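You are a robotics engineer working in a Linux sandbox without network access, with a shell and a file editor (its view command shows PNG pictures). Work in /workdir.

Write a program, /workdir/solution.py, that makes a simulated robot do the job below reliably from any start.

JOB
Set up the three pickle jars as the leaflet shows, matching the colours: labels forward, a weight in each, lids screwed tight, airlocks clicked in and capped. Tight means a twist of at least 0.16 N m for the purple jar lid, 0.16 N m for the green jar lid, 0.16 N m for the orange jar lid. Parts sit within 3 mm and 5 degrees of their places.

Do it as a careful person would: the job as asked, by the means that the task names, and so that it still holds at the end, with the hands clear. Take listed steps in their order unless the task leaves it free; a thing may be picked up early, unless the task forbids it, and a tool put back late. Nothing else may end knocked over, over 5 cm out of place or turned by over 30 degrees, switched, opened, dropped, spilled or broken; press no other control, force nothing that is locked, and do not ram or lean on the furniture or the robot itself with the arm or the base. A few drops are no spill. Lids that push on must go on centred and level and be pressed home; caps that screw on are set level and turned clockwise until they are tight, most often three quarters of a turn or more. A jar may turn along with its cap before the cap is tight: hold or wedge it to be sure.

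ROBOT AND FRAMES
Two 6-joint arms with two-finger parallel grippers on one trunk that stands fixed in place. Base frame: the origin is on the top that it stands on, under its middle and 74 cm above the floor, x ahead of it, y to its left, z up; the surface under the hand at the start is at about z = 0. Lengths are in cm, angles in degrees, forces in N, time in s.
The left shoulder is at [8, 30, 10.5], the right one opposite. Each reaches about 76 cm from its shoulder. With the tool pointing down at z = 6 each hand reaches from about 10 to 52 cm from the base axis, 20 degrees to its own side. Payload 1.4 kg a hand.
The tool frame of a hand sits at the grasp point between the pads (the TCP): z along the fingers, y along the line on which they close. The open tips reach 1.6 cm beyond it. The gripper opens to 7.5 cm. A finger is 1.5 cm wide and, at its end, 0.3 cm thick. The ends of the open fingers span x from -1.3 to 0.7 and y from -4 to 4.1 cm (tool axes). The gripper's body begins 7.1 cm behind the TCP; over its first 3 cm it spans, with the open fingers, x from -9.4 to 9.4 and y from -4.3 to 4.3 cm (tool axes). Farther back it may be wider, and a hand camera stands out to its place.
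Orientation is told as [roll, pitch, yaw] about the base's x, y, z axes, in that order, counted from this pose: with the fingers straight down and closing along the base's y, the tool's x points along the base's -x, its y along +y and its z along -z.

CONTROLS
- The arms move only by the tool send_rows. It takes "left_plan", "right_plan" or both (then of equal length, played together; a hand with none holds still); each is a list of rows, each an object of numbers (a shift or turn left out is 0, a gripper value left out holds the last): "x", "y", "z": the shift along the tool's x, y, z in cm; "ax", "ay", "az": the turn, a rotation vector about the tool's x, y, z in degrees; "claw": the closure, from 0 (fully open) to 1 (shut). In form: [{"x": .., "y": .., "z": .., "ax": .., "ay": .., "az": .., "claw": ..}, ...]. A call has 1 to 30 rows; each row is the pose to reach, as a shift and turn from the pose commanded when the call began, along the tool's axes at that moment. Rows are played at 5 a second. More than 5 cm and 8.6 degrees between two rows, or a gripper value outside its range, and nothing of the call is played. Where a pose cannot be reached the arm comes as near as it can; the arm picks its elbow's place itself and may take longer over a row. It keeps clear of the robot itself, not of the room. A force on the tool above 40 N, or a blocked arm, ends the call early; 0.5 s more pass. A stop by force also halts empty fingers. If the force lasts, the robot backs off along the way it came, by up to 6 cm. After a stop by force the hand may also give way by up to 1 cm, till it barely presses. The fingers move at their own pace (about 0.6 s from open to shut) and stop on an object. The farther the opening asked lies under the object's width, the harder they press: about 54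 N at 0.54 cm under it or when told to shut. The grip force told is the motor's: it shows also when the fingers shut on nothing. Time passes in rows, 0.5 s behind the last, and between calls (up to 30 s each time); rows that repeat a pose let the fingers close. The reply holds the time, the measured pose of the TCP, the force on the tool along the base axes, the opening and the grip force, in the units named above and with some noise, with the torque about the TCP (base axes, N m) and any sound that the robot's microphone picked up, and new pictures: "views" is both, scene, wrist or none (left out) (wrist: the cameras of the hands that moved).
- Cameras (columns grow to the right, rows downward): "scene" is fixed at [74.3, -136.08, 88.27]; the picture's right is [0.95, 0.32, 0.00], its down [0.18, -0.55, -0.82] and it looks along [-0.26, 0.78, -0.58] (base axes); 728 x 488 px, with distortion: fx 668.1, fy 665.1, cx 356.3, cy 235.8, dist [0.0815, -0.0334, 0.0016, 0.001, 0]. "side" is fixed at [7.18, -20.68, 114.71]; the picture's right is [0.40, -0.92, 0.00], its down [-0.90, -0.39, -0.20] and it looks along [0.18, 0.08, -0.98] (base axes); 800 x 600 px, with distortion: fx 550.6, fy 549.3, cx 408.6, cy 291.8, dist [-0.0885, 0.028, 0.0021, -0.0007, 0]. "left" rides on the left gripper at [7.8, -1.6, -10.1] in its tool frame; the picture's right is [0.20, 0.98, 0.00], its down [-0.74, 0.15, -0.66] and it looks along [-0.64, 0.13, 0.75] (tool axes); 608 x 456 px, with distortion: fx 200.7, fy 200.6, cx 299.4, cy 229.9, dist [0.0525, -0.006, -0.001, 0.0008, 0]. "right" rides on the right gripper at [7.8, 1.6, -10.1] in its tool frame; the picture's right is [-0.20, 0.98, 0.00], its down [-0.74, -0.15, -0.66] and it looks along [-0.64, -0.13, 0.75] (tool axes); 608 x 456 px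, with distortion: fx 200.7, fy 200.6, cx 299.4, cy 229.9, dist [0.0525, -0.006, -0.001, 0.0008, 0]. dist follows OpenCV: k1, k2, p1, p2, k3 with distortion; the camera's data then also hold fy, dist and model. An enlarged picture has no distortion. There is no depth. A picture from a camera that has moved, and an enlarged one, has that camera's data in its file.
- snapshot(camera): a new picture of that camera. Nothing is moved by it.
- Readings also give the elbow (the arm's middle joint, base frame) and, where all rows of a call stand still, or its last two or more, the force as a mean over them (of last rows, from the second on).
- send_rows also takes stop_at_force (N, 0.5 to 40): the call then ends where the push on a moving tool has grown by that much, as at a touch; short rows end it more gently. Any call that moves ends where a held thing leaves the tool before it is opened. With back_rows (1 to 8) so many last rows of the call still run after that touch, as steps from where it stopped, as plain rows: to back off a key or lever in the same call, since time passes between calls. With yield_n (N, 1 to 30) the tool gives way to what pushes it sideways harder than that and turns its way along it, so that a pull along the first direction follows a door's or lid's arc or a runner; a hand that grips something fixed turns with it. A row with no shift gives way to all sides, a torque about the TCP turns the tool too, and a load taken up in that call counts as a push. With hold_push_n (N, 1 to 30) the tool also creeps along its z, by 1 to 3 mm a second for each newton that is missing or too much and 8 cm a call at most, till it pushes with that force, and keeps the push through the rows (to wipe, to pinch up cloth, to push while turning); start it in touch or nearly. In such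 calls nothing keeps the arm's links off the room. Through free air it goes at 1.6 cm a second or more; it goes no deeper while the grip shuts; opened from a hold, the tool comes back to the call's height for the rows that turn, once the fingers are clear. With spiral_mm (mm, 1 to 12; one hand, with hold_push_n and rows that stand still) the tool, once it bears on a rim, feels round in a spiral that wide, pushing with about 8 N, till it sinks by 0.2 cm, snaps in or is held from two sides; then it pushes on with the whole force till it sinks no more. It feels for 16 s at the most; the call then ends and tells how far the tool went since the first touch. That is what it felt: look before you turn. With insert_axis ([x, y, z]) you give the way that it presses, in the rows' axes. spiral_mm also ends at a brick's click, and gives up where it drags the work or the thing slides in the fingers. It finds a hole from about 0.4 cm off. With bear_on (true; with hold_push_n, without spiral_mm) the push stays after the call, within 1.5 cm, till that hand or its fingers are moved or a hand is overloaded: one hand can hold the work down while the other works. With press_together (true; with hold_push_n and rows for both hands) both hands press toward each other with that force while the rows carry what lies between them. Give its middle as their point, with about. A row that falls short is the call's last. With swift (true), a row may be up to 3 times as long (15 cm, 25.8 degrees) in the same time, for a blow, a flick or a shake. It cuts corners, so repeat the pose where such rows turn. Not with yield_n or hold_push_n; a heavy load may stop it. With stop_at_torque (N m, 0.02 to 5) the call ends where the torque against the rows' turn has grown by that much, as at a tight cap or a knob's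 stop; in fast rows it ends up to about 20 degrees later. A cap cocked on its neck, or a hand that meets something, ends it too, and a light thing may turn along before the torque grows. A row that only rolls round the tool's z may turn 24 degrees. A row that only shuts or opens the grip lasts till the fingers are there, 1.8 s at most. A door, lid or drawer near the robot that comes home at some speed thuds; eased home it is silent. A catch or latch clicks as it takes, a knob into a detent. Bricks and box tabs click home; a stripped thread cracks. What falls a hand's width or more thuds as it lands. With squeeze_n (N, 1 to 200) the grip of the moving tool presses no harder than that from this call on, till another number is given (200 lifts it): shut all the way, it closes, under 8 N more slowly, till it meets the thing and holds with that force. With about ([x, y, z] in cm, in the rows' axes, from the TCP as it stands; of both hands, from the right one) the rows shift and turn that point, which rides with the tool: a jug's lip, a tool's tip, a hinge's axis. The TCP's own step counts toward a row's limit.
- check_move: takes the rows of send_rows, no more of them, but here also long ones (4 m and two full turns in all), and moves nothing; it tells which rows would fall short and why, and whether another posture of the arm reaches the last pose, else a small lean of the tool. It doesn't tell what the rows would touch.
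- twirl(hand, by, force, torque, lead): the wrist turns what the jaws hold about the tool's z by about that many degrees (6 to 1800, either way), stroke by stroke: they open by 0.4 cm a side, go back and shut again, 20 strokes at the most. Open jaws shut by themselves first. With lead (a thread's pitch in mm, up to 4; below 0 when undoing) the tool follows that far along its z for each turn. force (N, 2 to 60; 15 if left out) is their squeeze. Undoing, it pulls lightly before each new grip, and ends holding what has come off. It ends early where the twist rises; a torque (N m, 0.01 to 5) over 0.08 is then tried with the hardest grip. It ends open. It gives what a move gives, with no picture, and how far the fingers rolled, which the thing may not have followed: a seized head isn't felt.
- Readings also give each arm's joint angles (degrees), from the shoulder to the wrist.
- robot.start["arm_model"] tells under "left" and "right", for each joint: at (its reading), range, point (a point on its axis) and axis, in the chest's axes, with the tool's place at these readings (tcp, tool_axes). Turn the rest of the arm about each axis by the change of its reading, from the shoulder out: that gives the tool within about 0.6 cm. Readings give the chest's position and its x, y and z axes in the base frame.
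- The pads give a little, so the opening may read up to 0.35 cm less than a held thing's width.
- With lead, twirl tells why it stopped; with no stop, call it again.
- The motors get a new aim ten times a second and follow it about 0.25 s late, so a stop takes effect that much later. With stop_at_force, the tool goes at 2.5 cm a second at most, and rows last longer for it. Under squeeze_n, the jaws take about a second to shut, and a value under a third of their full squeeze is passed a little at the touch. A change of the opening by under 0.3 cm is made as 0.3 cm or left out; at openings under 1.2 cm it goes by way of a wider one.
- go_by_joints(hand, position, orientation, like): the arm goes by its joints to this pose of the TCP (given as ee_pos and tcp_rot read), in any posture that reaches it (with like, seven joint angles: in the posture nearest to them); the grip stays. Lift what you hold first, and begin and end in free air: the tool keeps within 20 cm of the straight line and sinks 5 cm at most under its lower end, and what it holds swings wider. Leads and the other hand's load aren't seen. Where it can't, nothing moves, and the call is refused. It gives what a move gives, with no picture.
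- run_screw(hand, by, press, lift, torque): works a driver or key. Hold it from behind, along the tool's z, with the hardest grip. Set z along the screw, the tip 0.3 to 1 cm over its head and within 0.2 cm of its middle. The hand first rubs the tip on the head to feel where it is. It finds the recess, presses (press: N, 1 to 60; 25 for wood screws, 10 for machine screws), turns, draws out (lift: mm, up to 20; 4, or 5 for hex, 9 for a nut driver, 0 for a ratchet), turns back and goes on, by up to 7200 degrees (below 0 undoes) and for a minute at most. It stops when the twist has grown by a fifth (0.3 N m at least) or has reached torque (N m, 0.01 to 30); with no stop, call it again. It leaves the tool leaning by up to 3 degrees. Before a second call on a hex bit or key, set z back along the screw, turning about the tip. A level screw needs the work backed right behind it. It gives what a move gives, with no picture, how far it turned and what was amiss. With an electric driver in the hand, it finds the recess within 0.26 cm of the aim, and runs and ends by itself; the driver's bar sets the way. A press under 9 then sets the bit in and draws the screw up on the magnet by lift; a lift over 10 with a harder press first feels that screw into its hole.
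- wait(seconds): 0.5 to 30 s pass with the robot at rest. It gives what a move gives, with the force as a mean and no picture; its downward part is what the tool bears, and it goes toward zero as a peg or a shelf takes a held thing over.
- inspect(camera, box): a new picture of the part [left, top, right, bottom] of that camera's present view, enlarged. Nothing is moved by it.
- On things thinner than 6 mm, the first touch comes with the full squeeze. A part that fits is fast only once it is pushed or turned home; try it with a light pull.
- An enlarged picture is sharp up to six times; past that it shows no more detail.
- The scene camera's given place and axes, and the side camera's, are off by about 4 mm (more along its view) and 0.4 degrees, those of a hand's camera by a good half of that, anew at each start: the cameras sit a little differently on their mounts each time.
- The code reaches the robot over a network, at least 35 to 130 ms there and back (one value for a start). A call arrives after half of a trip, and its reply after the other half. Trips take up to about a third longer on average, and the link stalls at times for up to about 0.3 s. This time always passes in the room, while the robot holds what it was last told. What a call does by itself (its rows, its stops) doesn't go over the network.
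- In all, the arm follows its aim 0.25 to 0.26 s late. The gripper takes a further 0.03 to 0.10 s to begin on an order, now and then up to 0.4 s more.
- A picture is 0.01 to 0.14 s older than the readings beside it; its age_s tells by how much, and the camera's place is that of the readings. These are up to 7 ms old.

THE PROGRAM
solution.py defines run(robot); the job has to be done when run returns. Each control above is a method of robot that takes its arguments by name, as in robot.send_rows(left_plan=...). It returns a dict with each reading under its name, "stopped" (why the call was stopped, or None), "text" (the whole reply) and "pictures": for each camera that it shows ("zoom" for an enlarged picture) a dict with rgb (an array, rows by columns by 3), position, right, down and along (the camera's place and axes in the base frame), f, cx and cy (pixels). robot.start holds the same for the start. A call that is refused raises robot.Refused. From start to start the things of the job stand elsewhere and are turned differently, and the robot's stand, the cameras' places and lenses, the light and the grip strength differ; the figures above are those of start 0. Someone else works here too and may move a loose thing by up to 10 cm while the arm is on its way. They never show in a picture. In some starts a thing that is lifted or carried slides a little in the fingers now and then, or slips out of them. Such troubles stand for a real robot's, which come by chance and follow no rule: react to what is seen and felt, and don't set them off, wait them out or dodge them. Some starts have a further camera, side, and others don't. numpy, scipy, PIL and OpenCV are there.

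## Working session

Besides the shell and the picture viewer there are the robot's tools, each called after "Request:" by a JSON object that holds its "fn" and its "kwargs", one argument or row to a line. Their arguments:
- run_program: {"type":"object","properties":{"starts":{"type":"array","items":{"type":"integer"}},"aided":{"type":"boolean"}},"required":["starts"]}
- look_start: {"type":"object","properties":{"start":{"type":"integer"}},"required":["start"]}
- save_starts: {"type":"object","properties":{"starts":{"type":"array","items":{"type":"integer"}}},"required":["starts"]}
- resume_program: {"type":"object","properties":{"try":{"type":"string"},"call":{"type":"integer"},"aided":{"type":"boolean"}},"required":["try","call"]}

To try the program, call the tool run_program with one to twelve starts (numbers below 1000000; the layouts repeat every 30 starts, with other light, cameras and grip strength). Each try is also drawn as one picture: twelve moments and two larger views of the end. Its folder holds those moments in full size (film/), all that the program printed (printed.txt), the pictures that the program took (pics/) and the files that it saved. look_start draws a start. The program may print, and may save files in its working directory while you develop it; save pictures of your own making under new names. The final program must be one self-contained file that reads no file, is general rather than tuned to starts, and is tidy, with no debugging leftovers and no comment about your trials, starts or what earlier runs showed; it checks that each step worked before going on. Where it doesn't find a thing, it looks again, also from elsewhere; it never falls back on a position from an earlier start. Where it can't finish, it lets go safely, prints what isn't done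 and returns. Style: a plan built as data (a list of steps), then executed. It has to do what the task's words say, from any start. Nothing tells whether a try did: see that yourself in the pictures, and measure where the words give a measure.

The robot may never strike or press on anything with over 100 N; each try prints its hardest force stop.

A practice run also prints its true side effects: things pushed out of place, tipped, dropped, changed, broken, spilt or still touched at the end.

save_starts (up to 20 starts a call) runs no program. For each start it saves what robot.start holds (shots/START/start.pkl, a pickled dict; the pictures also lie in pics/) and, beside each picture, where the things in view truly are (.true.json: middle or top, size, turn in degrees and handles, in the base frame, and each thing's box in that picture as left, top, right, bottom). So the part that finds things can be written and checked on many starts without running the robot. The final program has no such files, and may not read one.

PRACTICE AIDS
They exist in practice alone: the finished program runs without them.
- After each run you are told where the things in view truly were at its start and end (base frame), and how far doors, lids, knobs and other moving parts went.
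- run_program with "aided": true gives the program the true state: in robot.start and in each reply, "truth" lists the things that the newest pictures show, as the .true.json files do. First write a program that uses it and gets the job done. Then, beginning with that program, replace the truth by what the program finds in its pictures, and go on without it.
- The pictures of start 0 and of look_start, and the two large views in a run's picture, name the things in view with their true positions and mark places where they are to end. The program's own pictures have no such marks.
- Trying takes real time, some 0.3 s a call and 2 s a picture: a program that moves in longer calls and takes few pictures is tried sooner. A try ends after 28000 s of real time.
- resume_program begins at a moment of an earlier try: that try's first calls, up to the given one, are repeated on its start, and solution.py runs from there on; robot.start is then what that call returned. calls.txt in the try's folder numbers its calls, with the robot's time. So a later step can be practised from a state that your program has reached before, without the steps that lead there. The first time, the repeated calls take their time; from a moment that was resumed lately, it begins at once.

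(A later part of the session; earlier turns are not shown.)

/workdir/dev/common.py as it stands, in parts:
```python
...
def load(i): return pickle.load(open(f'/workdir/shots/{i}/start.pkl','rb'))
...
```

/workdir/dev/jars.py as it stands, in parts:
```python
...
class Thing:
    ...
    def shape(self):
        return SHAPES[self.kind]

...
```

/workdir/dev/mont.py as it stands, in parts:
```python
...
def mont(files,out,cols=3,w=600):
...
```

```bash
cd /workdir && cat src/f_arm.py src/h_bench.py
```

```text
# ---------------------------------------------------------------- driving an arm

ROW_KEYS = ('x', 'y', 'z', 'ax', 'ay', 'az')


def read_pose(reply, hand):
    pose = frame(reply[f'{hand}_ee_pos'])
    pose[:3, :3] = Rotation.from_euler('xyz', reply[f'{hand}_tcp_rot'], degrees=True).as_matrix()
    return pose @ FINGERS_DOWN


def white_balance(rgb):
    """Channel gains that make the picture's pale parts neutral."""
    pixels = rgb[::3, ::3].reshape(-1, 3) + 1.0
    pixels = pixels[(pixels.max(1) > 60) & (pixels.max(1) < 235)]
    gains = np.ones(3)
    for spread in (0.3, 0.15, 0.08):
        even = pixels * gains
        pale = even[np.ptp(even, axis=1) < spread * even.max(1)]
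        if len(pale) > 100:
            gains /= np.median(pale / pale.mean(1, keepdims=True), 0)
    return gains


def zoom_box(view, points, margin=8):
    """The part of a picture, with the picture's proportions, that holds these points."""
    pixels = np.clip(view.pixel(points), 0, view.size)
    share = np.clip(((np.ptp(pixels, axis=0) + 2 * margin) / view.size).max(), 0.17, 1)
    corner = np.clip((pixels.min(0) + pixels.max(0) - share * view.size) / 2, 0, (1 - share) * view.size)
    return [int(value) for value in (*corner, *(corner + share * view.size))]


class Arm:
    """One arm. Its methods take and give true tool poses; its reading is what the motors tell."""

    def __init__(self, robot, hand, calibration):
        self.robot, self.hand, self.calibration = robot, hand, calibration
        self.take(robot.start)
        self.picture = robot.start['pictures'][hand]
        self.balance = white_balance(self.picture['rgb'])
        calibration.mounts[hand] = np.linalg.inv(self.reading) @ camera_pose(self.picture)
        self.held = None
        self.hold = None  # the held thing's pose in the tool frame
        self.calibrated = False

    def take(self, reply):
        self.reading = read_pose(reply, self.hand)
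        self.opening = reply[f'{self.hand}_grip_width']
        self.force = np.array(reply[f'{self.hand}_contact_force'])

    @property
    def tool(self):
        return self.calibration.tool(self.hand, self.reading)

    @property
    def joints(self):
        return backward(self.hand, self.reading)

    def send(self, rows, **options):
        self.reply = self.robot.send_rows(**{f'{self.hand}_plan': rows}, **options)
        self.take(self.reply)
        return self.reply['stopped']

    def follow(self, tools, **options):
        """Go through these poses. Returns why the arm stopped short, or None."""
        aims = forward(self.hand, self.calibration.joints(self.hand, tools))
        while len(aims):
            aims = np.concatenate([line(*pair, 4, 8) for pair in zip([self.reading, *aims], aims)])
            rows = [dict(zip(ROW_KEYS, map(float, row))) for row in between(self.reading, aims[:30])]
            if self.send(rows, **options):
                return self.reply['stopped']
            aims = aims[30:]
        return None

    def move(self, tool, step=1.0, **options):
        return self.follow(line(self.tool, tool, step), **options)

    def settle(self, tool, tolerance=0.05):
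        """Go to a pose close by, and correct until the readings agree with it."""
        for _ in range(6):
            if norm(place(self.tool) - place(tool)) < tolerance and norm(between(self.tool, tool)[3:]) < 1:
                return
            way = between(self.tool, tool)
            share = max(0.5, 1 - 0.12 / max(norm(way[:3]), 0.01))
            if self.move(self.tool @ frame(share * way[:3], way[3:])):
                raise Trouble('the arm was stopped while lining up')

    def set_opening(self, width):
        self.send([{'claw': float(np.clip(1 - width / FULLY_OPEN, 0, 1))}] * 2)

    def shut(self, squeeze):
        self.send([{'claw': 1.0}] * 5, squeeze_n=squeeze)

    def look(self, points=None):
        """A view from the hand's camera; if points are given, enlarged to their part of the picture."""
        if points is None:
            picture = self.robot.snapshot(camera=self.hand)['pictures'][self.hand]
        else:
            whole = View(self.picture, self.calibration.camera(self.hand, self.reading), self.balance)
            picture = self.robot.inspect(camera=self.hand, box=zoom_box(whole, points))['pictures']['zoom']
        self.reading = camera_pose(picture) @ np.linalg.inv(self.calibration.mounts[self.hand])
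        body = grid((-9.8, 0.5), (-4.4, 4.4), (-7.2, -9.3)), rings((3, -9), (3, -19)) - [4.4, 0, 0]
        screens = [apply(self.tool, points) for points in (*finger_points(self.opening), *body)]
        return View(picture, self.calibration.camera(self.hand, self.reading), self.balance, screens)


# ---------------------------------------------------------------- the work top: what is where, and getting about

class Bench:
    def __init__(self, robot):
        self.robot = robot
        self.calibration = Calibration({})
        self.arms = {hand: Arm(robot, hand, self.calibration) for hand in BASES}
        self.things = []
        self.random = np.random.default_rng(0)

    def find(self, kind, colour=None):
        return [thing for thing in self.things if thing.kind == kind and colour in (None, thing.colour)]

    def solids(self, arm, without=()):
        """All that this arm has to keep clear of."""
        other = next(other for other in self.arms.values() if other is not arm)
        balls = np.vstack([arm_balls(other.hand, other.joints), carried(other.tool, np.array([(-3, 0, -8, 12.0)]))])
        return (ROBOT_SOLIDS + [drum(radius, -radius, radius).at(frame(middle)) for *middle, radius in balls]
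                + [solid for thing in self.things if thing is not arm.held and thing not in without
                   for solid in thing.solids()])

    def free_spots(self, thing):
        """Spots amid the things, and so on the table, with room all round."""
        outline = cv2.convexHull(np.float32([other.middle[:2] for other in self.things] + [base[:2] for base in BASES.values()]))
        spots = np.array([spot for spot in grid(np.arange(10, 70, 4), np.arange(-70, 70, 4))
                          if cv2.pointPolygonTest(outline, tuple(spot), True) > 1])
        solids = ROBOT_SOLIDS + [solid for other in self.things if other is not thing for solid in other.solids()]
        room = clearance(np.pad(spots, ((0, 0), (0, 2)))[:, None] + [0, 0, 0.5, 0], solids, 12)
        return spots[room > 6.5]

    def next_move(self, thing, goals, without=()):
        """The next move that brings a thing nearer to one of the goals, or None."""
        rests = resting(thing, self.free_spots(thing), np.arange(0, 360, 30.0))
        if thing.kind in ('jar', 'airlock'):
            rests = rests[:, :, None]
        solids = {arm: self.solids(arm, [thing, *without]) for arm in self.arms.values()}
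        return cheapest_move(thing, goals, rests, list(self.arms.values()), solids)

    def travel(self, arm, goal):
        way = route(arm, goal, self.solids(arm), self.random)
        if way is None:
            raise Trouble(f'the {arm.hand} arm has no clear way')
        stopped = arm.follow(way)
        if not stopped and norm(place(arm.tool) - place(goal)) > 0.3:
            stopped = arm.move(goal)
        if stopped or norm(place(arm.tool) - place(goal)) > 1.5:
            raise Trouble(f'the {arm.hand} arm did not get there: {stopped}')

    def viewpoint(self, arm, point, distance, azimuth, tilt):
        """A tool pose with a clear view of a point, about so far ahead of the fingers and pointing about so."""
        heading = bearing(point - BASES[arm.hand])
        azimuths, tilts, distances = grid(heading + np.arange(-120, 121, 15), np.arange(-10, 71, 10),
                                          distance * np.array([1, 0.7, 1.4, 2])).T
        tools = frame(point) @ facing(azimuths, tilts) @ frame(-distances[:, None] * Z)
        solids = self.solids(arm)
        least = 1.5 if arm.calibrated else 3.5
        cost = hardship(arm, tools, arm.opening, solids, least=least, easy=least + 1.5)
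        cost += np.abs(wrapped(azimuths - azimuth)) / 25 + np.abs(tilts - tilt) / 15 + 2 * np.abs(np.log(distances / distance))
        able = np.flatnonzero(np.isfinite(cost))
        if not len(able):
            raise Trouble(f'the {arm.hand} arm cannot get a view of it')
        eyes = place(tools[able] @ self.calibration.mounts[arm.hand])
        rays = point + np.linspace(0.05, 1, 20)[:, None] * (eyes[:, None] - point)
        others = [solid for solid in solids if solid.distance(point) > 1.0]
        cost[able] += 5 * ramp(clearance(np.pad(rays, ((0, 0), (0, 0), (0, 1))), others), 2, 0)
        return tools[cost.argmin()]

    def screened(self, view, thing, below=None):
        """The view, with the other things as what may hide this one."""
        for other in self.things:
            if other is not thing and other.kind not in ('rack', 'stand') and view.depth(other.middle) > 0:
                points = other.points()
                if below is not None:
                    points[:, 2] = np.maximum(points[:, 2], below)
                view.screens.append(points)
        return view

    def sight_rack(self, arm):
        """The rack's pose as the arm has to aim at it from here, or None; each sighting improves the calibration."""
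        rack, = self.find('rack')
        view = arm.look()
        if arm.held:
            arm.held.pose = arm.tool @ arm.hold
        local = self.calibration.learn(arm.hand, arm.reading, self.screened(view, rack, RACK_TOP), rack)
        rack.pose = self.calibration.rack()
        return local

    def calibrate(self, arm):
        """Look at the rack with the wrist in many postures."""
        rack, = self.find('rack')
        sightings = 0
        for along, distance, azimuth, tilt in ((0, 20, 0, 35), (0, 16, -60, 25), (-6, 12, -90, 45), (6, 12, -20, 55),
                                               (-5, 12, 0, 10), (6, 12, 50, 45), (0, 16, 90, 25), (0, 14, 20, 20)):
            point = place(rack.pose @ frame([along, 0, 2]))
            self.travel(arm, self.viewpoint(arm, point, distance, bearing(point - BASES[arm.hand]) + azimuth, tilt))
            sightings += self.sight_rack(arm) is not None
        if sightings < 4:
            raise Trouble(f'the {arm.hand} hand camera does not make out the rack')
        arm.calibrated = True

    def measure(self, arm, thing, doubt=1.0):
        """Measure a thing that lies before the hand's camera, within about doubt of where it was. True if it is there."""
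        middle = thing.middle
        view = self.screened(arm.look(middle + (thing.points() - middle) * (1.1 + 0.5 * doubt)), thing)
        turns = [0.01, 0.01, 0.01] if thing.kind not in ('jar', 'airlock') else [0.3, 0.3, 4 * doubt]
        leeway = freedom(thing.pose, middle, np.eye(3), [doubt, doubt, 0.3], turns)
        found = fit(view, thing, thing.pose, leeway, search_reaches(2 * doubt * view.focal[0] / view.depth(middle)))
        if found.quality < 0.5:
            return False
        thing.pose = found.pose
        return True

    def measure_held(self, arm):
        """Measure how the held thing sits in the fingers. True if it is seen there."""
        thing = arm.held
        thing.pose = arm.tool @ arm.hold
        view = arm.look(thing.middle + (thing.points() - thing.middle) * 1.3)
        tool = arm.tool
        leeway = freedom(thing.pose, place(tool @ frame(Z)), tool[:3, :3], [0.3, 0.15, 0.3], [0.4, 2.0, 0.4])
        found = fit(view, thing, thing.pose, leeway, (32, 20, 10, 6, 4))
        if found.quality < 0.45:
            return False
        thing.pose, arm.hold = found.pose, np.linalg.inv(tool) @ found.pose
        return True
```

```bash
cd /workdir && cat src/g_planning.py
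```

```text
# ---------------------------------------------------------------- planning

AZIMUTHS = np.arange(0, 360, 10.0)
REGRASP_COST = 3.0
RISE = {'jar': 7.0, 'weight': 4.5, 'lid': 4.0, 'airlock': 4.5, 'cap': 4.0, 'stand': 4.0}
OPENING = {'jar': 7.5, 'weight': 3.6, 'lid': 7.5, 'airlock': 4.5, 'cap': 5.4, 'stand': 6.2}
# Where a finger hooks a thing to drag it: how far behind its middle, how high, and how far the tip goes beyond.
HOOKS = {'weight': (0.7, 2.45, 1.0), 'lid': (0.97, 2.4, 1.0), 'airlock': (0.5, 2.9, 1.8), 'cap': (1.88, 1.6, 1.0)}


def grasps(thing):
    """The tool poses that can hold a thing, in the thing's frame, and how little each is liked."""
    if thing.kind == 'airlock':
        tilts = np.r_[40:321:7]
        azimuths, liking = np.full(len(tilts), 180), 0.02 * np.abs(np.abs(wrapped(tilts)) - 70)
    else:
        lowest, best = {'jar': (-10, 20), 'weight': (5, 22)}.get(thing.kind, (-20, 15))
        sides = {'jar': (0, 90, 180, 270), 'stand': (0, 180)}.get(thing.kind, (0,))
        azimuths, tilts = grid(sides, np.r_[lowest:46:5, 48, 51]).T
        liking = 0.03 * np.abs(tilts - best)
    return frame(thing.shape.grip_z * Z) @ facing(azimuths, tilts) @ frame(-Z), liking


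def likenesses(thing, pose):
    """The pose and those that look the same."""
    if thing.kind in ('jar', 'stand'):
        return pose[None]
    if not 45 < lean(pose) < 135:
        return pose @ spin(Z, AZIMUTHS)
    return pose @ spin(Z, bearing(pose[2, :2]) + np.arange(-24, 25, 6))


def resting(thing, spots, yaws):
    """The poses, by spot and yaw, of a thing that lies on the table with its middle over the spots."""
    poses = frame(np.pad(spots, ((0, 0), (0, 1)))[:, None], np.outer(yaws, Z))
    if thing.kind == 'airlock':
        return poses @ frame(thing.shape.grip_width / 2 * Z, -90 * Y) @ frame(-thing.shape.middle * Z)
    return poses


def as_balls(points):
    return np.concatenate([points, np.zeros(points.shape[:-1] + (1,))], -1)


def hardship(arm, tools, opening, solids, least=0.35, easy=2.0):
    """How awkward each tool pose is: 0 with room all round, infinite out of reach or nearer than least to anything."""
    stack = tools.reshape(-1, 4, 4)
    if not len(stack):
        return np.zeros(0)
    joints = arm.calibration.joints(arm.hand, stack)
    room = np.minimum(joints - JOINT_LOW, JOINT_HIGH - joints).min(-1)
    cost = np.where(room > 1.5, ramp(room, 12, 0) + np.abs(joints[:, 4:]) @ [0.005, 0.003], np.inf)
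    cost[(np.abs(joints[:, 4]) > 75) | (joints[:, 1] < -35)] = np.inf
    able = np.flatnonzero(np.isfinite(cost))
    for some in np.array_split(able, 1 + len(able) // 400) if len(able) else ():
        gap = least_gap(arm, stack[some], joints[some], opening, solids, None, easy)
        cost[some] += np.where(gap < least, np.inf, 4 * ramp(gap, easy, 0) ** 2)
    return cost.reshape(tools.shape[:-2])


def least_gap(arm, tools, joints, opening, solids, load, enough):
    """The gap that arm, hand and load leave. The fingertips may come closer to the table than the rest."""
    own = hand_balls(arm.hand, opening)
    hand = carried(tools, own if load is None else np.vstack([own, as_balls(load)]))
    balls = np.concatenate([hand, arm_balls(arm.hand, joints)], 1)
    over_table = balls[..., 2] - balls[..., 3]
    over_table[:, np.flatnonzero(own[:, 2] > 0)] *= 3
    from_upper_arm = apply(np.linalg.inv(links(arm.hand, joints)[0]), hand[..., :3])
    from_upper_arm[..., 2] -= np.clip(from_upper_arm[..., 2], 0, UPPER_ARM)
    return np.min([clearance(balls, solids, enough), over_table.min(1),
                   (norm(from_upper_arm) - hand[..., 3] - 4.5).min(1)], 0)


def grasp_costs(arm, thing, poses, solids):
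    """How awkward it is to come down on a thing at each of these poses with each grasp."""
    holds, liking = grasps(thing)
    tools = poses[:, None] @ holds
    cost = np.zeros(tools.shape[:2]) + liking + (0 if arm.calibrated else 1.5)
    for share in (0, 1, 0.5):
        able = np.isfinite(cost)
        raised = moved(tools[able], share * RISE[thing.kind] * Z)
        cost[able] += hardship(arm, raised, OPENING[thing.kind], solids) * (1 if share == 0 else 0.3)
    return cost


def onward_costs(thing, rests, parking, ending):
    """For each resting pose, the cost of going on from it or from one that looks the same."""
    onward = np.min([(parking[arm] + ending[arm].min(0)).min(1) for arm in parking], 0).reshape(rests.shape[:2])
    if thing.kind in ('weight', 'lid', 'cap'):
        onward[:] = onward.min(1, keepdims=True)
    return onward.ravel()


@dataclass
class Move:
    """Taking a thing up at one pose and bringing it to another."""
    arm: Arm
    start: np.ndarray
    grasp: np.ndarray
    end: np.ndarray
    cost: float  # of this move and of those that have to follow
    final: bool

    @property
    def tools(self):
        return np.array([self.start, self.end]) @ self.grasp


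def cheapest_move(thing, goals, extras, rests, solids):
    """The first move of the easiest way to one of the goals, by way of up to two resting poses; or None.

    Each goal has an extra cost, and each arm its own solids.
    """
    holds, _ = grasps(thing)
    starts = likenesses(thing, thing.pose)
    taking = {arm: grasp_costs(arm, thing, starts, solids[arm]) for arm in solids}
    if not any(np.isfinite(costs).any() for costs in taking.values()):
        return None

    def best(ends, costs, final):
        totals = {arm: taking[arm].min(0) + costs[arm].min(0) for arm in solids}
        arm = min(solids, key=lambda arm: totals[arm].min())
        hold = totals[arm].argmin()
        return Move(arm, starts[taking[arm][:, hold].argmin()], holds[hold], ends[costs[arm][:, hold].argmin()],
                    totals[arm][hold], final)

    ending = {arm: grasp_costs(arm, thing, goals, solids[arm]) + extras[:, None] for arm in solids}
    move = best(goals, ending, True)
    least = sum(min(costs.min() for costs in both.values()) for both in (taking, ending))
    if move.cost > least + REGRASP_COST and len(rests):
        parking = {arm: grasp_costs(arm, thing, rests.reshape(-1, 4, 4), solids[arm]) for arm in solids}
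        for _ in range(2):
            onward = onward_costs(thing, rests, parking, ending) + REGRASP_COST
            ending = {arm: parking[arm] + onward[:, None] for arm in solids}
            move = min(move, best(rests.reshape(-1, 4, 4), ending, False), key=lambda move: move.cost)
    return move if np.isfinite(move.cost) else None


@dataclass
class Drag:
    """Pulling a thing along the table with the back of a shut finger."""
    arm: Arm
    hook: np.ndarray  # the tool's pose, counted from the spot under the thing's middle
    pull: np.ndarray  # the finger's way in one stroke
    gain: np.ndarray  # the thing's way in one stroke
    tools: np.ndarray
    cost: float


def hooks(thing, heading):
    """Tool poses that hook a thing's far edge, from the spot under its middle; the finger's and the thing's way."""
    behind, height, beyond = HOOKS[thing.kind]
    out = spin(Z, heading)[:3, 0]
    contact, pull, gain = behind * out, -4 * out, -3.3 * out
    if thing.kind == 'airlock':
        axis = unit(thing.pose[:3, 2] * [1, 1, 0])
        if abs(axis @ out) > 0.85:
            contact, beyond = axis * (3.35 if axis @ out > 0 else -1.05), 1.0
        else:
            contact, pull, gain = contact + axis, -3 * out, -1.7 * unit(out - axis * (axis @ out))
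    tilts, rolls = grid((50, 56, 62, 66, 70, 73), (-90, 90)).T
    offsets = np.outer(np.sign(rolls), Y) * (0.3 + 0.115 * beyond) + (beyond - 1.6) * Z
    return frame(contact + height * Z) @ facing(heading, tilts, rolls) @ frame(offsets), pull, gain


def cheapest_drag(thing, solids):
    """The first stroke of the easiest drag to a place where the thing can be taken up; or None."""
    if thing.kind not in HOOKS:
        return None
    drags, spot = [], thing.middle * [1, 1, 0]
    for arm, turn in itertools.product(solids, range(-60, 61, 10)):
        choices, pull, gain = hooks(thing, bearing(spot - BASES[arm.hand]) + turn)
        tools = moved(choices[:, None], spot + np.array([0.4 * Z, 3.5 * Z, pull + 0.4 * Z]))
        costs = hardship(arm, tools, 0, solids[arm], least=0.2) @ [1, 0.3, 0.3] + 0.03 * (180 - lean(choices))
        for strokes in range(1, 9) if np.isfinite(costs.min()) else ():
            pose = moved(thing.pose, strokes * gain)
            if clearance(as_balls(thing.points(pose)), solids[arm]) < 0.3:
                break
            taking = grasp_costs(arm, thing, likenesses(thing, pose), solids[arm]).min()
            if np.isfinite(taking):
                k = costs.argmin()
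                drags.append(Drag(arm, choices[k], pull, gain, tools[k], costs[k] + taking + strokes))
                break
    return min(drags, key=lambda drag: drag.cost, default=None)


def within_limits(arm, tools):
    joints = np.clip(backward(arm.hand, tools), JOINT_LOW + 5, JOINT_HIGH - 5)
    return forward(arm.hand, joints)


def sweep(arm, start, end, parts):
    """Poses between two, swinging round the arm's base and about the vertical, so that a load stays upright."""
    ends = moved(np.array([start, end]), -BASES[arm.hand])
    headings = bearing(place(ends))
    ends = spin(-Z, headings) @ ends
    twists = wrapped(bearing(ends[:, :3, 1]) - 90)
    first, last = spin(-Z, twists) @ frame(-place(ends)) @ ends
    share = np.c_[1 - parts, parts]
    tools = frame(share @ place(ends), np.outer(share @ twists, Z)) @ first @ frame(turn=np.outer(parts, between(first, last)[3:]))
    return moved(spin(Z, share @ headings) @ tools, BASES[arm.hand])


def leg(arm, start, end):
    """Poses from one to another: in a sweep if there is a load and the joints allow, else straight by the joints."""
    first, last = backward(arm.hand, start), backward(arm.hand, end)
    count = math.ceil(max(np.abs(last - first).max() / 5, norm(place(end) - place(start)) / 2, 1))
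    for _ in range(2):
        parts = np.linspace(0, 1, count + 1)
        tools = forward(arm.hand, np.linspace(first, last, count + 1))
        if arm.held:
            swept = sweep(arm, start, end, parts)
            joints = backward(arm.hand, swept[1:-1])
            if ((joints > JOINT_LOW) & (joints < JOINT_HIGH)).all() and (np.abs(np.diff(joints, axis=0)) < 20).all():
                tools = swept
        steps = between(tools[:-1], tools[1:])
        count = math.ceil(count * max(norm(steps[:, :3]).max() / 2.8, norm(steps[:, 3:]).max() / 7, 1))
    return tools[1:]


def route(arm, goal, solids, random):
    """The best of several ways from where the tool is to a goal, or None."""
    start = arm.tool
    load = arm.held.points(arm.hold) if arm.held else None

    def gaps(tools):
        return least_gap(arm, tools, backward(arm.hand, tools), arm.opening, solids, load, 3.0)

    def rate(stops):
        stops = [start, *stops, goal]
        tools = np.concatenate([leg(arm, *pair) for pair in zip(stops, stops[1:])])
        gap = gaps(tools)
        from_ends = norm(place(tools)[:, None] - place(ends))
        if (gap < np.minimum(1.5, (end_gaps + 0.25 * from_ends).min(1) - 0.15)).any():
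            return np.inf, tools
        if arm.held and arm.held.kind == 'jar' and lean(tools @ arm.hold).max() > 12 + lean(start @ arm.hold):
            return np.inf, tools
        risk = 0.1 * place(tools)[:, 2].max() if arm.held else 0
        if arm.held and arm.held.kind != 'airlock':
            risk += 0.05 * lean(tools @ arm.hold).max()
        return 0.03 * len(tools) + risk + 0.5 * (ramp(gap, 3, 0) ** 2).sum(), tools

    def above(tool, z, inward=0.0):
        outward = unit((place(tool) - BASES[arm.hand]) * [1, 1, 0])
        return within_limits(arm, moved(tool, max(0, z - place(tool)[2]) * Z - inward * outward))

    ends = np.array([start, goal])
    end_gaps, top = gaps(ends), place(ends)[:, 2].max()
    ways = [rate([])] + [rate([above(start, top + more), above(goal, top + more)]) for more in (0.5, 3, 6, 10, 15, 22)]
    for _ in range(60):
        if min(cost for cost, _ in ways) < np.inf:
            return min(ways, key=lambda way: way[0])[1]
        z, inward = top + random.uniform(2, 25), random.uniform(-8, 20, 2)
        ways = [rate([above(start, place(start)[2] + random.uniform(0, 8)), above(start, z, inward[0]),
                      above(goal, z, inward[1]), above(goal, place(goal)[2] + random.uniform(0, 8))])]
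    return None
```

```bash
cd /workdir && cat dev/harness.py dev/exp.py dev/build.sh dev/lg.sh dev/mock.py dev/common.py; cat solution.py
```

```text
import sys, os, time, pickle, numpy as np, cv2
sys.path.insert(0,'/workdir/dev')
import jars as J, dbg
from PIL import Image
np.set_printoptions(precision=2,suppress=True,linewidth=220)
cv2.setNumThreads(1)
NAMES={'jar of cabbage':('jar','purple'),'jar of beans':('jar','green'),'jar of carrots':('jar','orange'),'pickle weight':('weight',None),'airlock cap':('cap',None),'leaflet':('leaflet',None),'airlock stand':('stand',None)}
for c in J.COLOURS: NAMES[c+' jar lid']=('lid',c); NAMES[c+' airlock']=('airlock',c)
def from_truth(t):
    k,c=NAMES[t['name']]; x,y,z=t['centre']
    if k=='airlock':
        T=J.frame([x,y,z],t['yaw']*J.Z)@J.spin(J.Y,t['tilt'])@J.spin(J.Z,180)@J.frame(-3.35*J.Z)
    else: T=J.frame([x,y,t['foot_top_z'][0]],t['yaw']*J.Z)
    return J.Thing(k,c,T)
class Proxy:
    def __init__(s,robot,n=0):
        s.robot=robot; s.start=robot.start; s.Refused=robot.Refused; s.n=n; s.truth=robot.start.get('truth') or []; s.log=open('log.txt','a'); s.last=None
    def say(s,*a):
        print(f'[{s.n}]',*a,file=s.log,flush=True)
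    def __getattr__(s,name):
        f=getattr(s.robot,name)
        def call(**kw):
            r=f(**kw); s.n+=1; s.last=r
            if r.get('pictures') and r.get('truth'): s.truth=r['truth']
            extra=[l for l in r['text'].split('\n') if l and not l.startswith(('t:','left_','right_','chest','right joints allow','left joints allow','truth'))]
            if name not in('snapshot','inspect'):
                h='left' if 'left_plan' in kw or kw.get('hand')=='left' else 'right'
                o={k:(v if not k.endswith('plan') else len(v)) for k,v in kw.items()}
                s.say(name,o,'t',r.get('t'),'pos',r.get(h+'_ee_pos'),'F',r.get(h+'_mean force') or r.get(h+'_contact_force'),'T',r.get(h+'_ft_torque'),'w',r.get(h+'_grip_width'),r.get(h+'_finger_force'),*(['STOP',r['stopped']] if r['stopped'] else []),*extra)
            return r
        return call
    def true(s,thing):
        c=[t for t in s.truth if NAMES.get(t['name'])==(thing.kind,thing.colour)]
        if not c: return None
        return min(c,key=lambda t:np.linalg.norm(np.array(t['centre'])-thing.middle))
def hook(P,save_views=True):
    of=J.fit
    os.makedirs('fits',exist_ok=True); cnt=[0]
    def fit(view,thing,start,freedom,reaches=(20,10,5,3)):
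        f=of(view,thing,start,freedom,reaches)
        t=P.true(thing); cnt[0]+=1
        mid=J.place(f.pose)+f.pose[:3,2]*{'jar':4.7,'weight':1.225}.get(thing.kind,thing.shape.middle)
        P.say('  fit',thing,'q %.2f'%f.quality,f.seen,'moved',J.between(start,f.pose),'at',mid,'lean %.1f'%J.lean(f.pose),*(['err',mid-t['centre'],'tilt',t['tilt'],'yaw',t['yaw'],'%.1f'%J.bearing(f.pose[:3,2 if thing.kind=='airlock' else 0])] if t else []))
        if save_views:
            im=dbg.draw(view,thing,start,k=1,col=(255,0,0)); im=dbg.draw(view,thing,f.pose,im,k=1)
            Image.fromarray(im).save(f'fits/{P.n:04d}_{cnt[0]:03d}_{thing.kind}.jpg',quality=90)
            v=J.View.__new__(J.View); v.__dict__.update(view.__dict__); v.image=np.clip(view.image,0,255).round().astype(np.uint8)
            pickle.dump((v,thing,start,freedom,reaches,t),open(f'fits/{P.n:04d}_{cnt[0]:03d}_{thing.kind}.pkl','wb'))
        return f
    J.fit=fit
def checkpoint(P,B,name,extra=None):
    B.robot=None
    for a in B.arms.values(): a.robot=None
    pickle.dump((P.n,B,extra),open(f'cp_{name}.pkl','wb')); B.robot=P
    for a in B.arms.values(): a.robot=P
    P.say('CHECKPOINT',name); print('checkpoint',name,P.n)
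def restore(robot,path):
    n,B,extra=pickle.load(open(path,'rb')); P=Proxy(robot,n); B.robot=P
    for a in B.arms.values(): a.robot=P
    return P,B,extra
from harness import *
from jars import *
def choose(B,arm,thing,goal):
    holds,_=grasps(thing)
    A=likenesses(thing,thing.pose); G=likenesses(thing,goal)
    a=grasp_costs(arm,thing,A,B.solids(arm,[thing]))
    rackless=[t for t in B.things if t.kind=='jar' and thing.kind=='weight' and t.pocket and norm((place(t.pose)-place(goal))[:2])<1]
    g=grasp_costs(arm,thing,G,B.solids(arm,[thing]+rackless))
    k=(a.min(0)+g.min(0)).argmin()
    return A[a[:,k].argmin()],holds[k],G[g[:,k].argmin()],a[:,k].min(),g[:,k].min()
def pick(P,B,arm,thing,at,grasp,squeeze):
    thing.pose=at; up=RISE[thing.kind]*Z
    arm.set_opening(OPENING[thing.kind])
    B.travel(arm,moved(thing.pose@grasp,up))
    for k in range(2):
        P.say('measured',B.measure(arm,thing,0.8/(1+2*k)))
        arm.settle(moved(thing.pose@grasp,up),0.15)
    arm.move(thing.pose@grasp,0.6); arm.settle(thing.pose@grasp,0.15)
    arm.shut(squeeze)
    arm.held=thing; arm.hold=np.linalg.inv(arm.tool)@thing.pose
    P.say('hold',between(np.linalg.inv(grasp),arm.hold))
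    arm.hold[1,3]-=apply(arm.hold,np.array([thing.shape.grip_z*Z]))[0,1]
    arm.move(moved(arm.tool,up))
    P.say('held',B.measure_held(arm))
def line_up(P,B,arm,goal,heights):
    rack,=B.find('rack'); rel=np.linalg.inv(rack.pose)@goal
    B.travel(arm,moved(goal@np.linalg.inv(arm.hold),heights[0]*Z))
    for h in heights[1:]:
        B.measure_held(arm); loc=B.sight_rack(arm)
        P.say('local',None if loc is None else between(rack.pose,loc))
        goal=(rack.pose if loc is None else loc)@rel
        arm.settle(moved(goal@np.linalg.inv(arm.hold),h*Z))
    return goal
def seat(B,kind,colour):
    rack,=B.find('rack'); return rack.pose@frame([POCKET_X[colour],0,SHAPES[kind].seat])
def look(P,arm,thing,name=None):
    v=arm.look(); t=P.true(thing); P.say('TRUE',t,'believed',(arm.tool@arm.hold@frame(thing.shape.middle*Z))[:3,3] if arm.held else None)
    return t
def release(P,B,arm,thing,rise=None):
    arm.set_opening(min(7.5,thing.shape.grip_width+(0.6 if thing.kind=='weight' else 1.6))); thing.pose=arm.tool@arm.hold; arm.held=None
    arm.move(moved(arm.tool,(rise or RISE[thing.kind])*Z)); return look(P,arm,thing)
#!/bin/bash
cd /workdir/src; cat [a-z]_*.py > /workdir/dev/jars.py
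#!/bin/bash
sed -E "s/'name': //; s/'size': [^]]*], //; s/stops so far.*//; s/'insert_axis': [^]]*],?//; s/'(right|left)_plan': /n/; s/send_rows //; s/ believed None//" /workdir/runs/$1*/log.txt | cut -c1-${2:-300}
import numpy as np, copy, jars as J, common
from scipy.spatial.transform import Rotation
class Mock:
    class Refused(Exception): pass
    def __init__(s,i):
        s.start=common.load(i); s.T={h:J.read_pose(s.start,h) for h in J.BASES}; s.w={h:7.5 for h in J.BASES}; s.rows=0; s.calls=0
        s.mount={h:np.linalg.inv(s.T[h])@J.camera_pose(s.start['pictures'][h]) for h in J.BASES}
    def reply(s):
        r={'stopped':None,'text':'','t':s.rows/5+s.calls/2}
        for h,T in s.T.items():
            r[h+'_ee_pos']=T[:3,3].round(2).tolist(); r[h+'_tcp_rot']=Rotation.from_matrix((T@J.FINGERS_DOWN)[:3,:3]).as_euler('xyz',degrees=True).round(1).tolist()
            r[h+'_grip_width']=s.w[h]; r[h+'_contact_force']=[0,0,0]
        return r
    def send_rows(s,**kw):
        s.calls+=1
        for h in J.BASES:
            rows=kw.get(h+'_plan')
            if rows:
                assert len(rows)<=30
                v=np.array([[0]*6]+[[r.get(k,0) for k in J.ROW_KEYS] for r in rows]); Ts=s.T[h]@J.frame(v[:,:3],v[:,3:])
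                d=J.between(Ts[:-1],Ts[1:]); assert J.norm(d[:,:3]).max()<=5 and J.norm(d[:,3:]).max()<=8.6,d
                s.T[h]=Ts[-1]; s.rows+=len(rows)
                if 'claw' in rows[-1]: s.w[h]=7.5*(1-rows[-1]['claw'])
        return s.reply()
    def pic(s,cam):
        p=dict(s.start['pictures'][cam])
        if cam in s.T:
            C=s.T[cam]@s.mount[cam]; p.update(position=C[:3,3],right=C[:3,0],down=C[:3,1],along=C[:3,2])
        return p
    def snapshot(s,camera): return dict(s.reply(),pictures={camera:s.pic(camera)})
    def inspect(s,camera,box): return dict(s.reply(),pictures={'zoom':s.pic(camera)})
import pickle, json, numpy as np, glob, cv2
def load(i): return pickle.load(open(f'/workdir/shots/{i}/start.pkl','rb'))
def truth(i):
    th={}
    for f in glob.glob(f'/workdir/shots/{i}/pics/*.true.json'):
        for t in json.load(open(f))['things']:
            th[(t['name'],tuple(t['centre']))]=t
    return list(th.values())
def project(p,P):
    P=np.asarray(P,float); d=P-np.asarray(p['position'])
    x=d@np.asarray(p['right']); y=d@np.asarray(p['down']); z=d@np.asarray(p['along'])
    x=x/z;y=y/z
    if 'dist' in p:
        k1,k2,p1,p2,k3=p['dist']; r2=x*x+y*y
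        g=1+k1*r2+k2*r2*r2+k3*r2**3
        x,y=x*g+2*p1*x*y+p2*(r2+2*x*x), y*g+p1*(r2+2*y*y)+2*p2*x*y
    return np.stack([p['f']*x+p['cx'],p.get('fy',p['f'])*y+p['cy']],-1)
def topdown(p,z=0,x0=-15,x1=95,y0=-85,y1=45,res=5):
    xs=np.arange(x1,x0,-1/res); ys=np.arange(y1,y0,-1/res)
    X,Y=np.meshgrid(xs,ys,indexing='ij')
    uv=project(p,np.stack([X,Y,np.full_like(X,z)],-1)).astype(np.float32)
    return cv2.remap(p['rgb'],uv[...,0],uv[...,1],cv2.INTER_CUBIC)
from PIL import Image
def P(run,name): return pickle.load(open(f'/workdir/runs/{run}/{name}.pkl','rb'))
def plane_view(p,origin,ax,ay,xr,yr,res=20,grid=1.0):
    origin,ax,ay=map(np.asarray,(origin,ax,ay))
    xs=np.arange(xr[0],xr[1],1/res); ys=np.arange(yr[1],yr[0],-1/res)
    Xg,Yg=np.meshgrid(xs,ys)
    uv=project(p,origin+Xg[...,None]*ax+Yg[...,None]*ay).astype(np.float32)
    im=cv2.remap(p['rgb'],uv[...,0],uv[...,1],cv2.INTER_CUBIC).copy()
    if grid:
        ov=im.copy()
        for x in np.arange(np.ceil(xr[0]),xr[1],grid):
            u=int(round((x-xr[0])*res)); cv2.line(ov,(u,0),(u,im.shape[0]),(255,0,0) if x%5==0 else (0,160,255),1)
            if x%2==0: cv2.putText(im,'%g'%x,(u+2,12),0,0.4,(255,255,0),1); cv2.putText(ov,'%g'%x,(u+2,12),0,0.4,(255,255,0),1)
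        for y in np.arange(np.ceil(yr[0]),yr[1],grid):
            v=int(round((yr[1]-y)*res)); cv2.line(ov,(0,v),(im.shape[1],v),(255,0,0) if y%5==0 else (0,160,255),1)
            if y%2==0: cv2.putText(im,'%g'%y,(2,v-2),0,0.4,(255,255,0),1); cv2.putText(ov,'%g'%y,(2,v-2),0,0.4,(255,255,0),1)
        im=cv2.addWeighted(im,0.6,ov,0.4,0)
    return im
def save(im,f='/tmp/a.png'): Image.fromarray(im).save(f)
def gam(im,g=0.55): return (255*(im/255.)**g).astype(np.uint8)
import sys; sys.path.insert(0,'/workdir/dev')
from exp import *
def down(arm): return [float(v) for v in arm.tool[:3,:3].T@-Z]
def poke_pose(point,az,tilt,roll,back):
    return frame(point)@facing(az,tilt,roll)@frame([0,0,back-1.6])@frame([0,-np.sign((facing(az,tilt,roll)[:3,1]@-Z))*(0.3+0.115*back),0])
def run(robot):
    P,B,_=restore(robot,'/workdir/runs/009_start0/cp_cal.pkl'); hook(P); R=B.arms['right']
    R.send([{'claw':1}]*4)
    near=lambda kind,xy:min(B.find(kind),key=lambda t:norm(t.middle[:2]-xy))
    a1,a2=near('airlock',[70,-60]),near('airlock',[76,-48])
    for thing,top,edge,back,pull,tilts in [(near('cap',[33,-49]),1.6,1.88,1.0,4,(70,))]+[(near('cap',[42,-39]),1.6,1.88,1.0,4,(62,))]+[(a1,2.9,0.5,1.8,2.5,(55,60,65))]*2+[(a2,2.9,0.5,1.8,2.5,(55,60,65))]*2:
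        def options():
            out=unit((thing.middle-BASES['right'])*[1,1,0]); head=bearing(out)
            if thing.kind=='cap': heads=head+np.array([0,15,-15,30,-30])
            else: heads=[head]
            pt=lambda h:np.r_[(thing.middle+(0.8*thing.pose[:3,2] if thing.kind=='airlock' else 0))[:2],top]+edge*spin(Z,h)[:3,0]
            Ts=np.array([poke_pose(pt(h),h,t,r,back) for h in heads for t in tilts for r in (-90,90)])
            c=hardship(R,moved(Ts,0.5*Z),0,B.solids(R,[thing]),least=0.1)+hardship(R,moved(Ts,4*Z),0,B.solids(R,[thing]))+np.arange(len(Ts))*0.1
            P.say(c); return Ts[c.argmin()],c.min()
        T,c=options()
        if not np.isfinite(c): continue
        B.travel(R,moved(T,4*Z)); P.say(B.measure(R,thing,0.8)); T,c=options()
        if not np.isfinite(c): continue
        R.move(moved(T,1.5*Z)); R.settle(moved(T,1.2*Z),0.15); look(P,R,thing)
        R.send([{}]*6,hold_push_n=2,insert_axis=down(R)); P.say(place(R.tool)-place(T)); look(P,R,thing)
        way=-unit(T[:3,2]*[1,1,0])
        R.move(moved(R.tool,way*pull),0.3,hold_push_n=2,insert_axis=down(R)); thing.pose=moved(thing.pose,way*pull*(0.5 if thing.kind=='airlock' else 1)); P.say(place(R.tool)-place(T)); look(P,R,thing)
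        up=moved(R.tool,4*Z); R.move(up); R.move(up); t=look(P,R,thing)
        P.say(B.measure(R,thing,1.5))
```

View /workdir/start0/pics/000_scene.png

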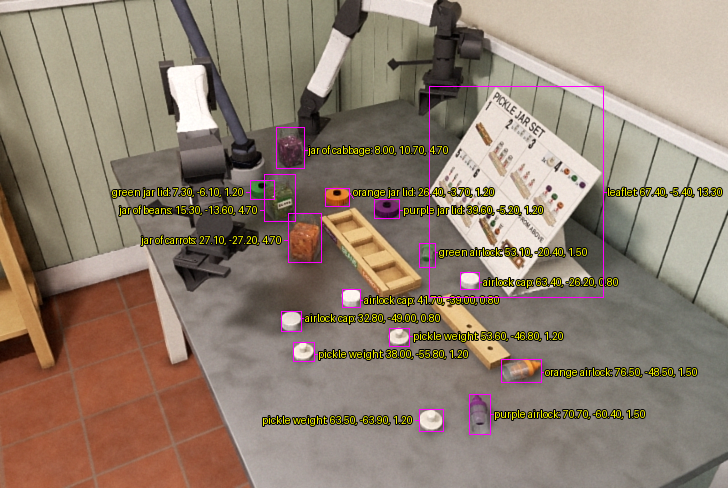

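View /workdir/shots/0/pics/000_side.png

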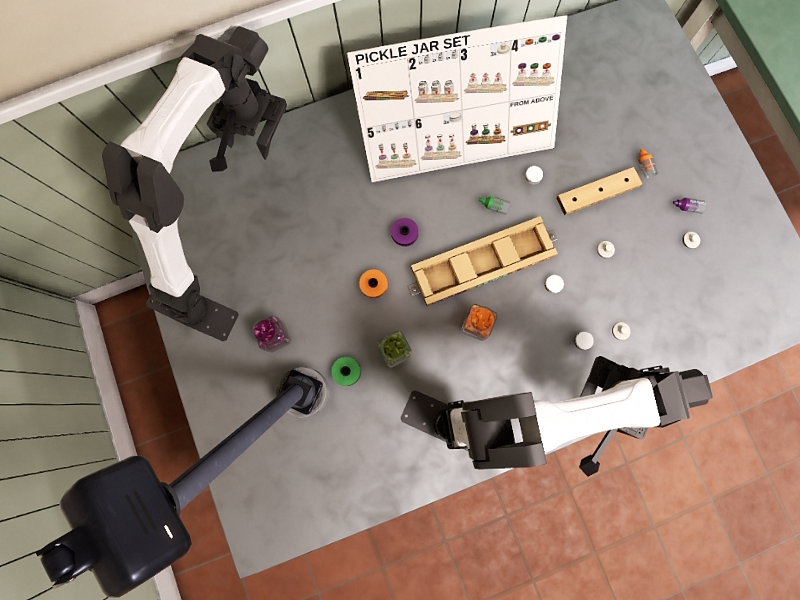

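```bash
cd /workdir && ls shots/0/pics; cat dev/dbg.py dev/refit.py dev/mont.py; python -c "
import sys; sys.path.insert(0,'dev')
import common
for i in range(40):
    s=common.load(i); print(i, list(s['pictures']), end='; ')
"
```

```text
000_left.json
000_left.png
000_left.true.json
000_right.json
000_right.png
000_right.true.json
000_scene.json
000_scene.png
000_scene.true.json
000_side.json
000_side.png
000_side.true.json
import numpy as np, cv2
import jars as J
def draw(view,thing,pose,im=None,k=1.5,col=(0,0,255)):
    if im is None: im=cv2.resize(np.clip(view.image,0,255).astype(np.uint8),None,fx=k,fy=k,interpolation=cv2.INTER_CUBIC)
    pts,_,_=J.outline(view,thing.shape,pose)
    for p in view.pixel(pts): cv2.circle(im,tuple(int(round(c*16)) for c in (p+0.5)*k-0.5),14,col,-1,cv2.LINE_AA,4)
    return im
def tile(ims,cols):
    h=max(i.shape[0] for i in ims); w=max(i.shape[1] for i in ims)
    out=np.zeros((h*((len(ims)+cols-1)//cols),w*cols,3),np.uint8)
    for k,i in enumerate(ims): out[k//cols*h:k//cols*h+i.shape[0],k%cols*w:k%cols*w+i.shape[1]]=i
    return out
import sys,pickle,glob; sys.path.insert(0,'/workdir/dev')
import jars as J, numpy as np, cv2, dbg
from PIL import Image
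np.set_printoptions(precision=2,suppress=True,linewidth=200)
def refit(files,out='/tmp/a.png',cols=3,scale=1):
    ims=[]
    for f in files:
        v,thing,start,fr,re,t=pickle.load(open(f,'rb')); v.image=v.image.astype(np.float32)
        r=J.fit(v,thing,start,fr,re)
        mid=J.place(r.pose)+r.pose[:3,2]*{'jar':4.7,'weight':1.225}.get(thing.kind,thing.shape.middle)
        print(f.split('/')[-1],'q %.2f'%r.quality,r.seen,J.between(start,r.pose),'lean %.1f'%J.lean(r.pose),*(['err',mid-t['centre'],'tilt',t['tilt']] if t else []))
        im=dbg.draw(v,thing,r.pose,k=1); ims.append(cv2.resize(im,None,fx=scale,fy=scale,interpolation=cv2.INTER_AREA))
    if out: Image.fromarray(dbg.tile(ims,cols)).save(out)
if __name__=='__main__': refit(sys.argv[1:])
import sys
from PIL import Image, ImageDraw
def mont(files,out,cols=3,w=600):
    ims=[Image.open(f).convert('RGB') for f in files]
    h=max(int(i.height*w/i.width) for i in ims)
    rows=(len(ims)+cols-1)//cols
    W=Image.new('RGB',(cols*w,rows*h))
    for j,(i,f) in enumerate(zip(ims,files)):
        i=i.resize((w,int(i.height*w/i.width)),Image.LANCZOS)
        ImageDraw.Draw(i).text((3,3),f.split('/')[-1],fill=(255,255,0))
        W.paste(i,((j%cols)*w,(j//cols)*h))
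    W.save(out)
if __name__=='__main__': mont(sys.argv[4:],sys.argv[1],int(sys.argv[2]),int(sys.argv[3]))
0 ['scene', 'right', 'left', 'side']; 1 ['scene', 'right', 'left', 'side']; 2 ['scene', 'right', 'left', 'side']; 3 ['scene', 'right', 'left', 'side']; 4 ['scene', 'right', 'left', 'side']; 5 ['scene', 'right', 'left', 'side']; 6 ['scene', 'right', 'left', 'side']; 7 ['scene', 'right', 'left', 'side']; 8 ['scene', 'right', 'left', 'side']; 9 ['scene', 'right', 'left', 'side']; 10 ['scene', 'right', 'left', 'side']; 11 ['scene', 'right', 'left', 'side']; 12 ['scene', 'right', 'left', 'side']; 13 ['scene', 'right', 'left', 'side']; 14 ['scene', 'right', 'left', 'side']; 15 ['scene', 'right', 'left', 'side']; 16 ['scene', 'right', 'left', 'side']; 17 ['scene', 'right', 'left', 'side']; 18 ['scene', 'right', 'left', 'side']; 19 ['scene', 'right', 'left', 'side']; 20 ['scene', 'right', 'left', 'side']; 21 ['scene', 'right', 'left', 'side']; 22 ['scene', 'right', 'left', 'side']; 23 ['scene', 'right', 'left', 'side']; 24 ['scene', 'right', 'left', 'side']; 25 ['scene', 'right', 'left', 'side']; 26 ['scene', 'right', 'left', 'side']; 27 ['scene', 'right', 'left', 'side']; 28 ['scene', 'right', 'left', 'side']; 29 ['scene', 'right', 'left', 'side']; 30 ['scene', 'right', 'left', 'side']; 31 ['scene', 'right', 'left', 'side']; 32 ['scene', 'right', 'left', 'side']; 33 ['scene', 'right', 'left', 'side']; 34 ['scene', 'right', 'left', 'side']; 35 ['scene', 'right', 'left', 'side']; 36 ['scene', 'right', 'left', 'side']; 37 ['scene', 'right', 'left', 'side']; 38 ['scene', 'right', 'left', 'side']; 39 ['scene', 'right', 'left', 'side']; 
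```

```bash
cd /workdir && python - <<'E'
import sys; sys.path.insert(0,'dev')
import common, numpy as np
from mont import mont
for i in range(30):
    p=common.load(i)['pictures']; print(i, np.round(p['scene']['position']), round(p['scene']['f']), p['scene']['rgb'].shape[:2], np.round(p['side']['position']), round(p['side']['f']))
mont([f'shots/{i}/pics/000_scene.png' for i in (1,3,7,8,11,13,14,16,18,19,25,27)],'/tmp/a.png',3,640)
E
```

```text
0 [  74. -136.   88.] 668 (488, 728) [  7. -21. 115.] 551
1 [-55. -22. 121.] 668 (488, 728) [ 21. -22. 120.] 616
2 [ 68. -99.  67.] 599 (488, 728) [ 16. -62. 143.] 730
3 [ 77. -95.  93.] 466 (488, 728) [ 26. -49. 121.] 554
4 [  50. -100.   68.] 457 (488, 728) [ -1. -30. 143.] 752
5 [ 33. -96.  71.] 549 (488, 728) [  7. -58. 139.] 752
6 [124. -65. 107.] 606 (488, 728) [ 31. -38. 115.] 491
7 [-10.  37.  93.] 668 (488, 728) [  8. -29. 116.] 642
8 [61. 33. 93.] 479 (488, 728) [  1. -64. 139.] 619
9 [126. -97. 146.] 668 (488, 728) [ -5. -30. 144.] 752
10 [  54. -140.   90.] 668 (488, 728) [  7. -13. 113.] 469
11 [100.  21.  89.] 598 (488, 728) [ 31.  22. 112.] 562
12 [  51. -131.   91.] 668 (488, 728) [ 30.  12. 109.] 435
13 [-53. -13.  71.] 640 (488, 728) [ 22. -42. 146.] 752
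14 [18. 46. 96.] 535 (488, 728) [ 10. -38. 147.] 603
15 [-43.  -5.  65.] 668 (488, 728) [ 40.  -4. 113.] 571
16 [ 58. -94.  94.] 473 (488, 728) [ 21. -40. 119.] 550
17 [-50. -13.  66.] 668 (488, 728) [  2. -56. 145.] 752
18 [115. -44.  79.] 599 (488, 728) [  82. -151.   43.] 752
19 [ 59. -68.  84.] 458 (488, 728) [ 35.  -5. 108.] 699
20 [  44. -131.   80.] 668 (488, 728) [  2. -43. 139.] 752
21 [  67. -135.   95.] 668 (488, 728) [ 14. -30. 115.] 613
22 [ 75. -74.  93.] 473 (488, 728) [ 18. -45. 147.] 752
23 [ 56. -75.  93.] 471 (488, 728) [ 14. -22. 112.] 532
24 [ 87. -87.  85.] 512 (488, 728) [ 41. -62. 149.] 752
25 [  88. -160.  107.] 668 (488, 728) [ 39.  27. 140.] 752
26 [ 8. 46. 91.] 668 (488, 728) [  4. -37. 117.] 571
27 [-28.  47.  69.] 617 (488, 728) [ 12. -26. 116.] 560
28 [-53. -29. 116.] 668 (488, 728) [ 21. -28. 115.] 534
29 [ 40. -98.  74.] 486 (488, 728) [ 16. -48. 108.] 559
```

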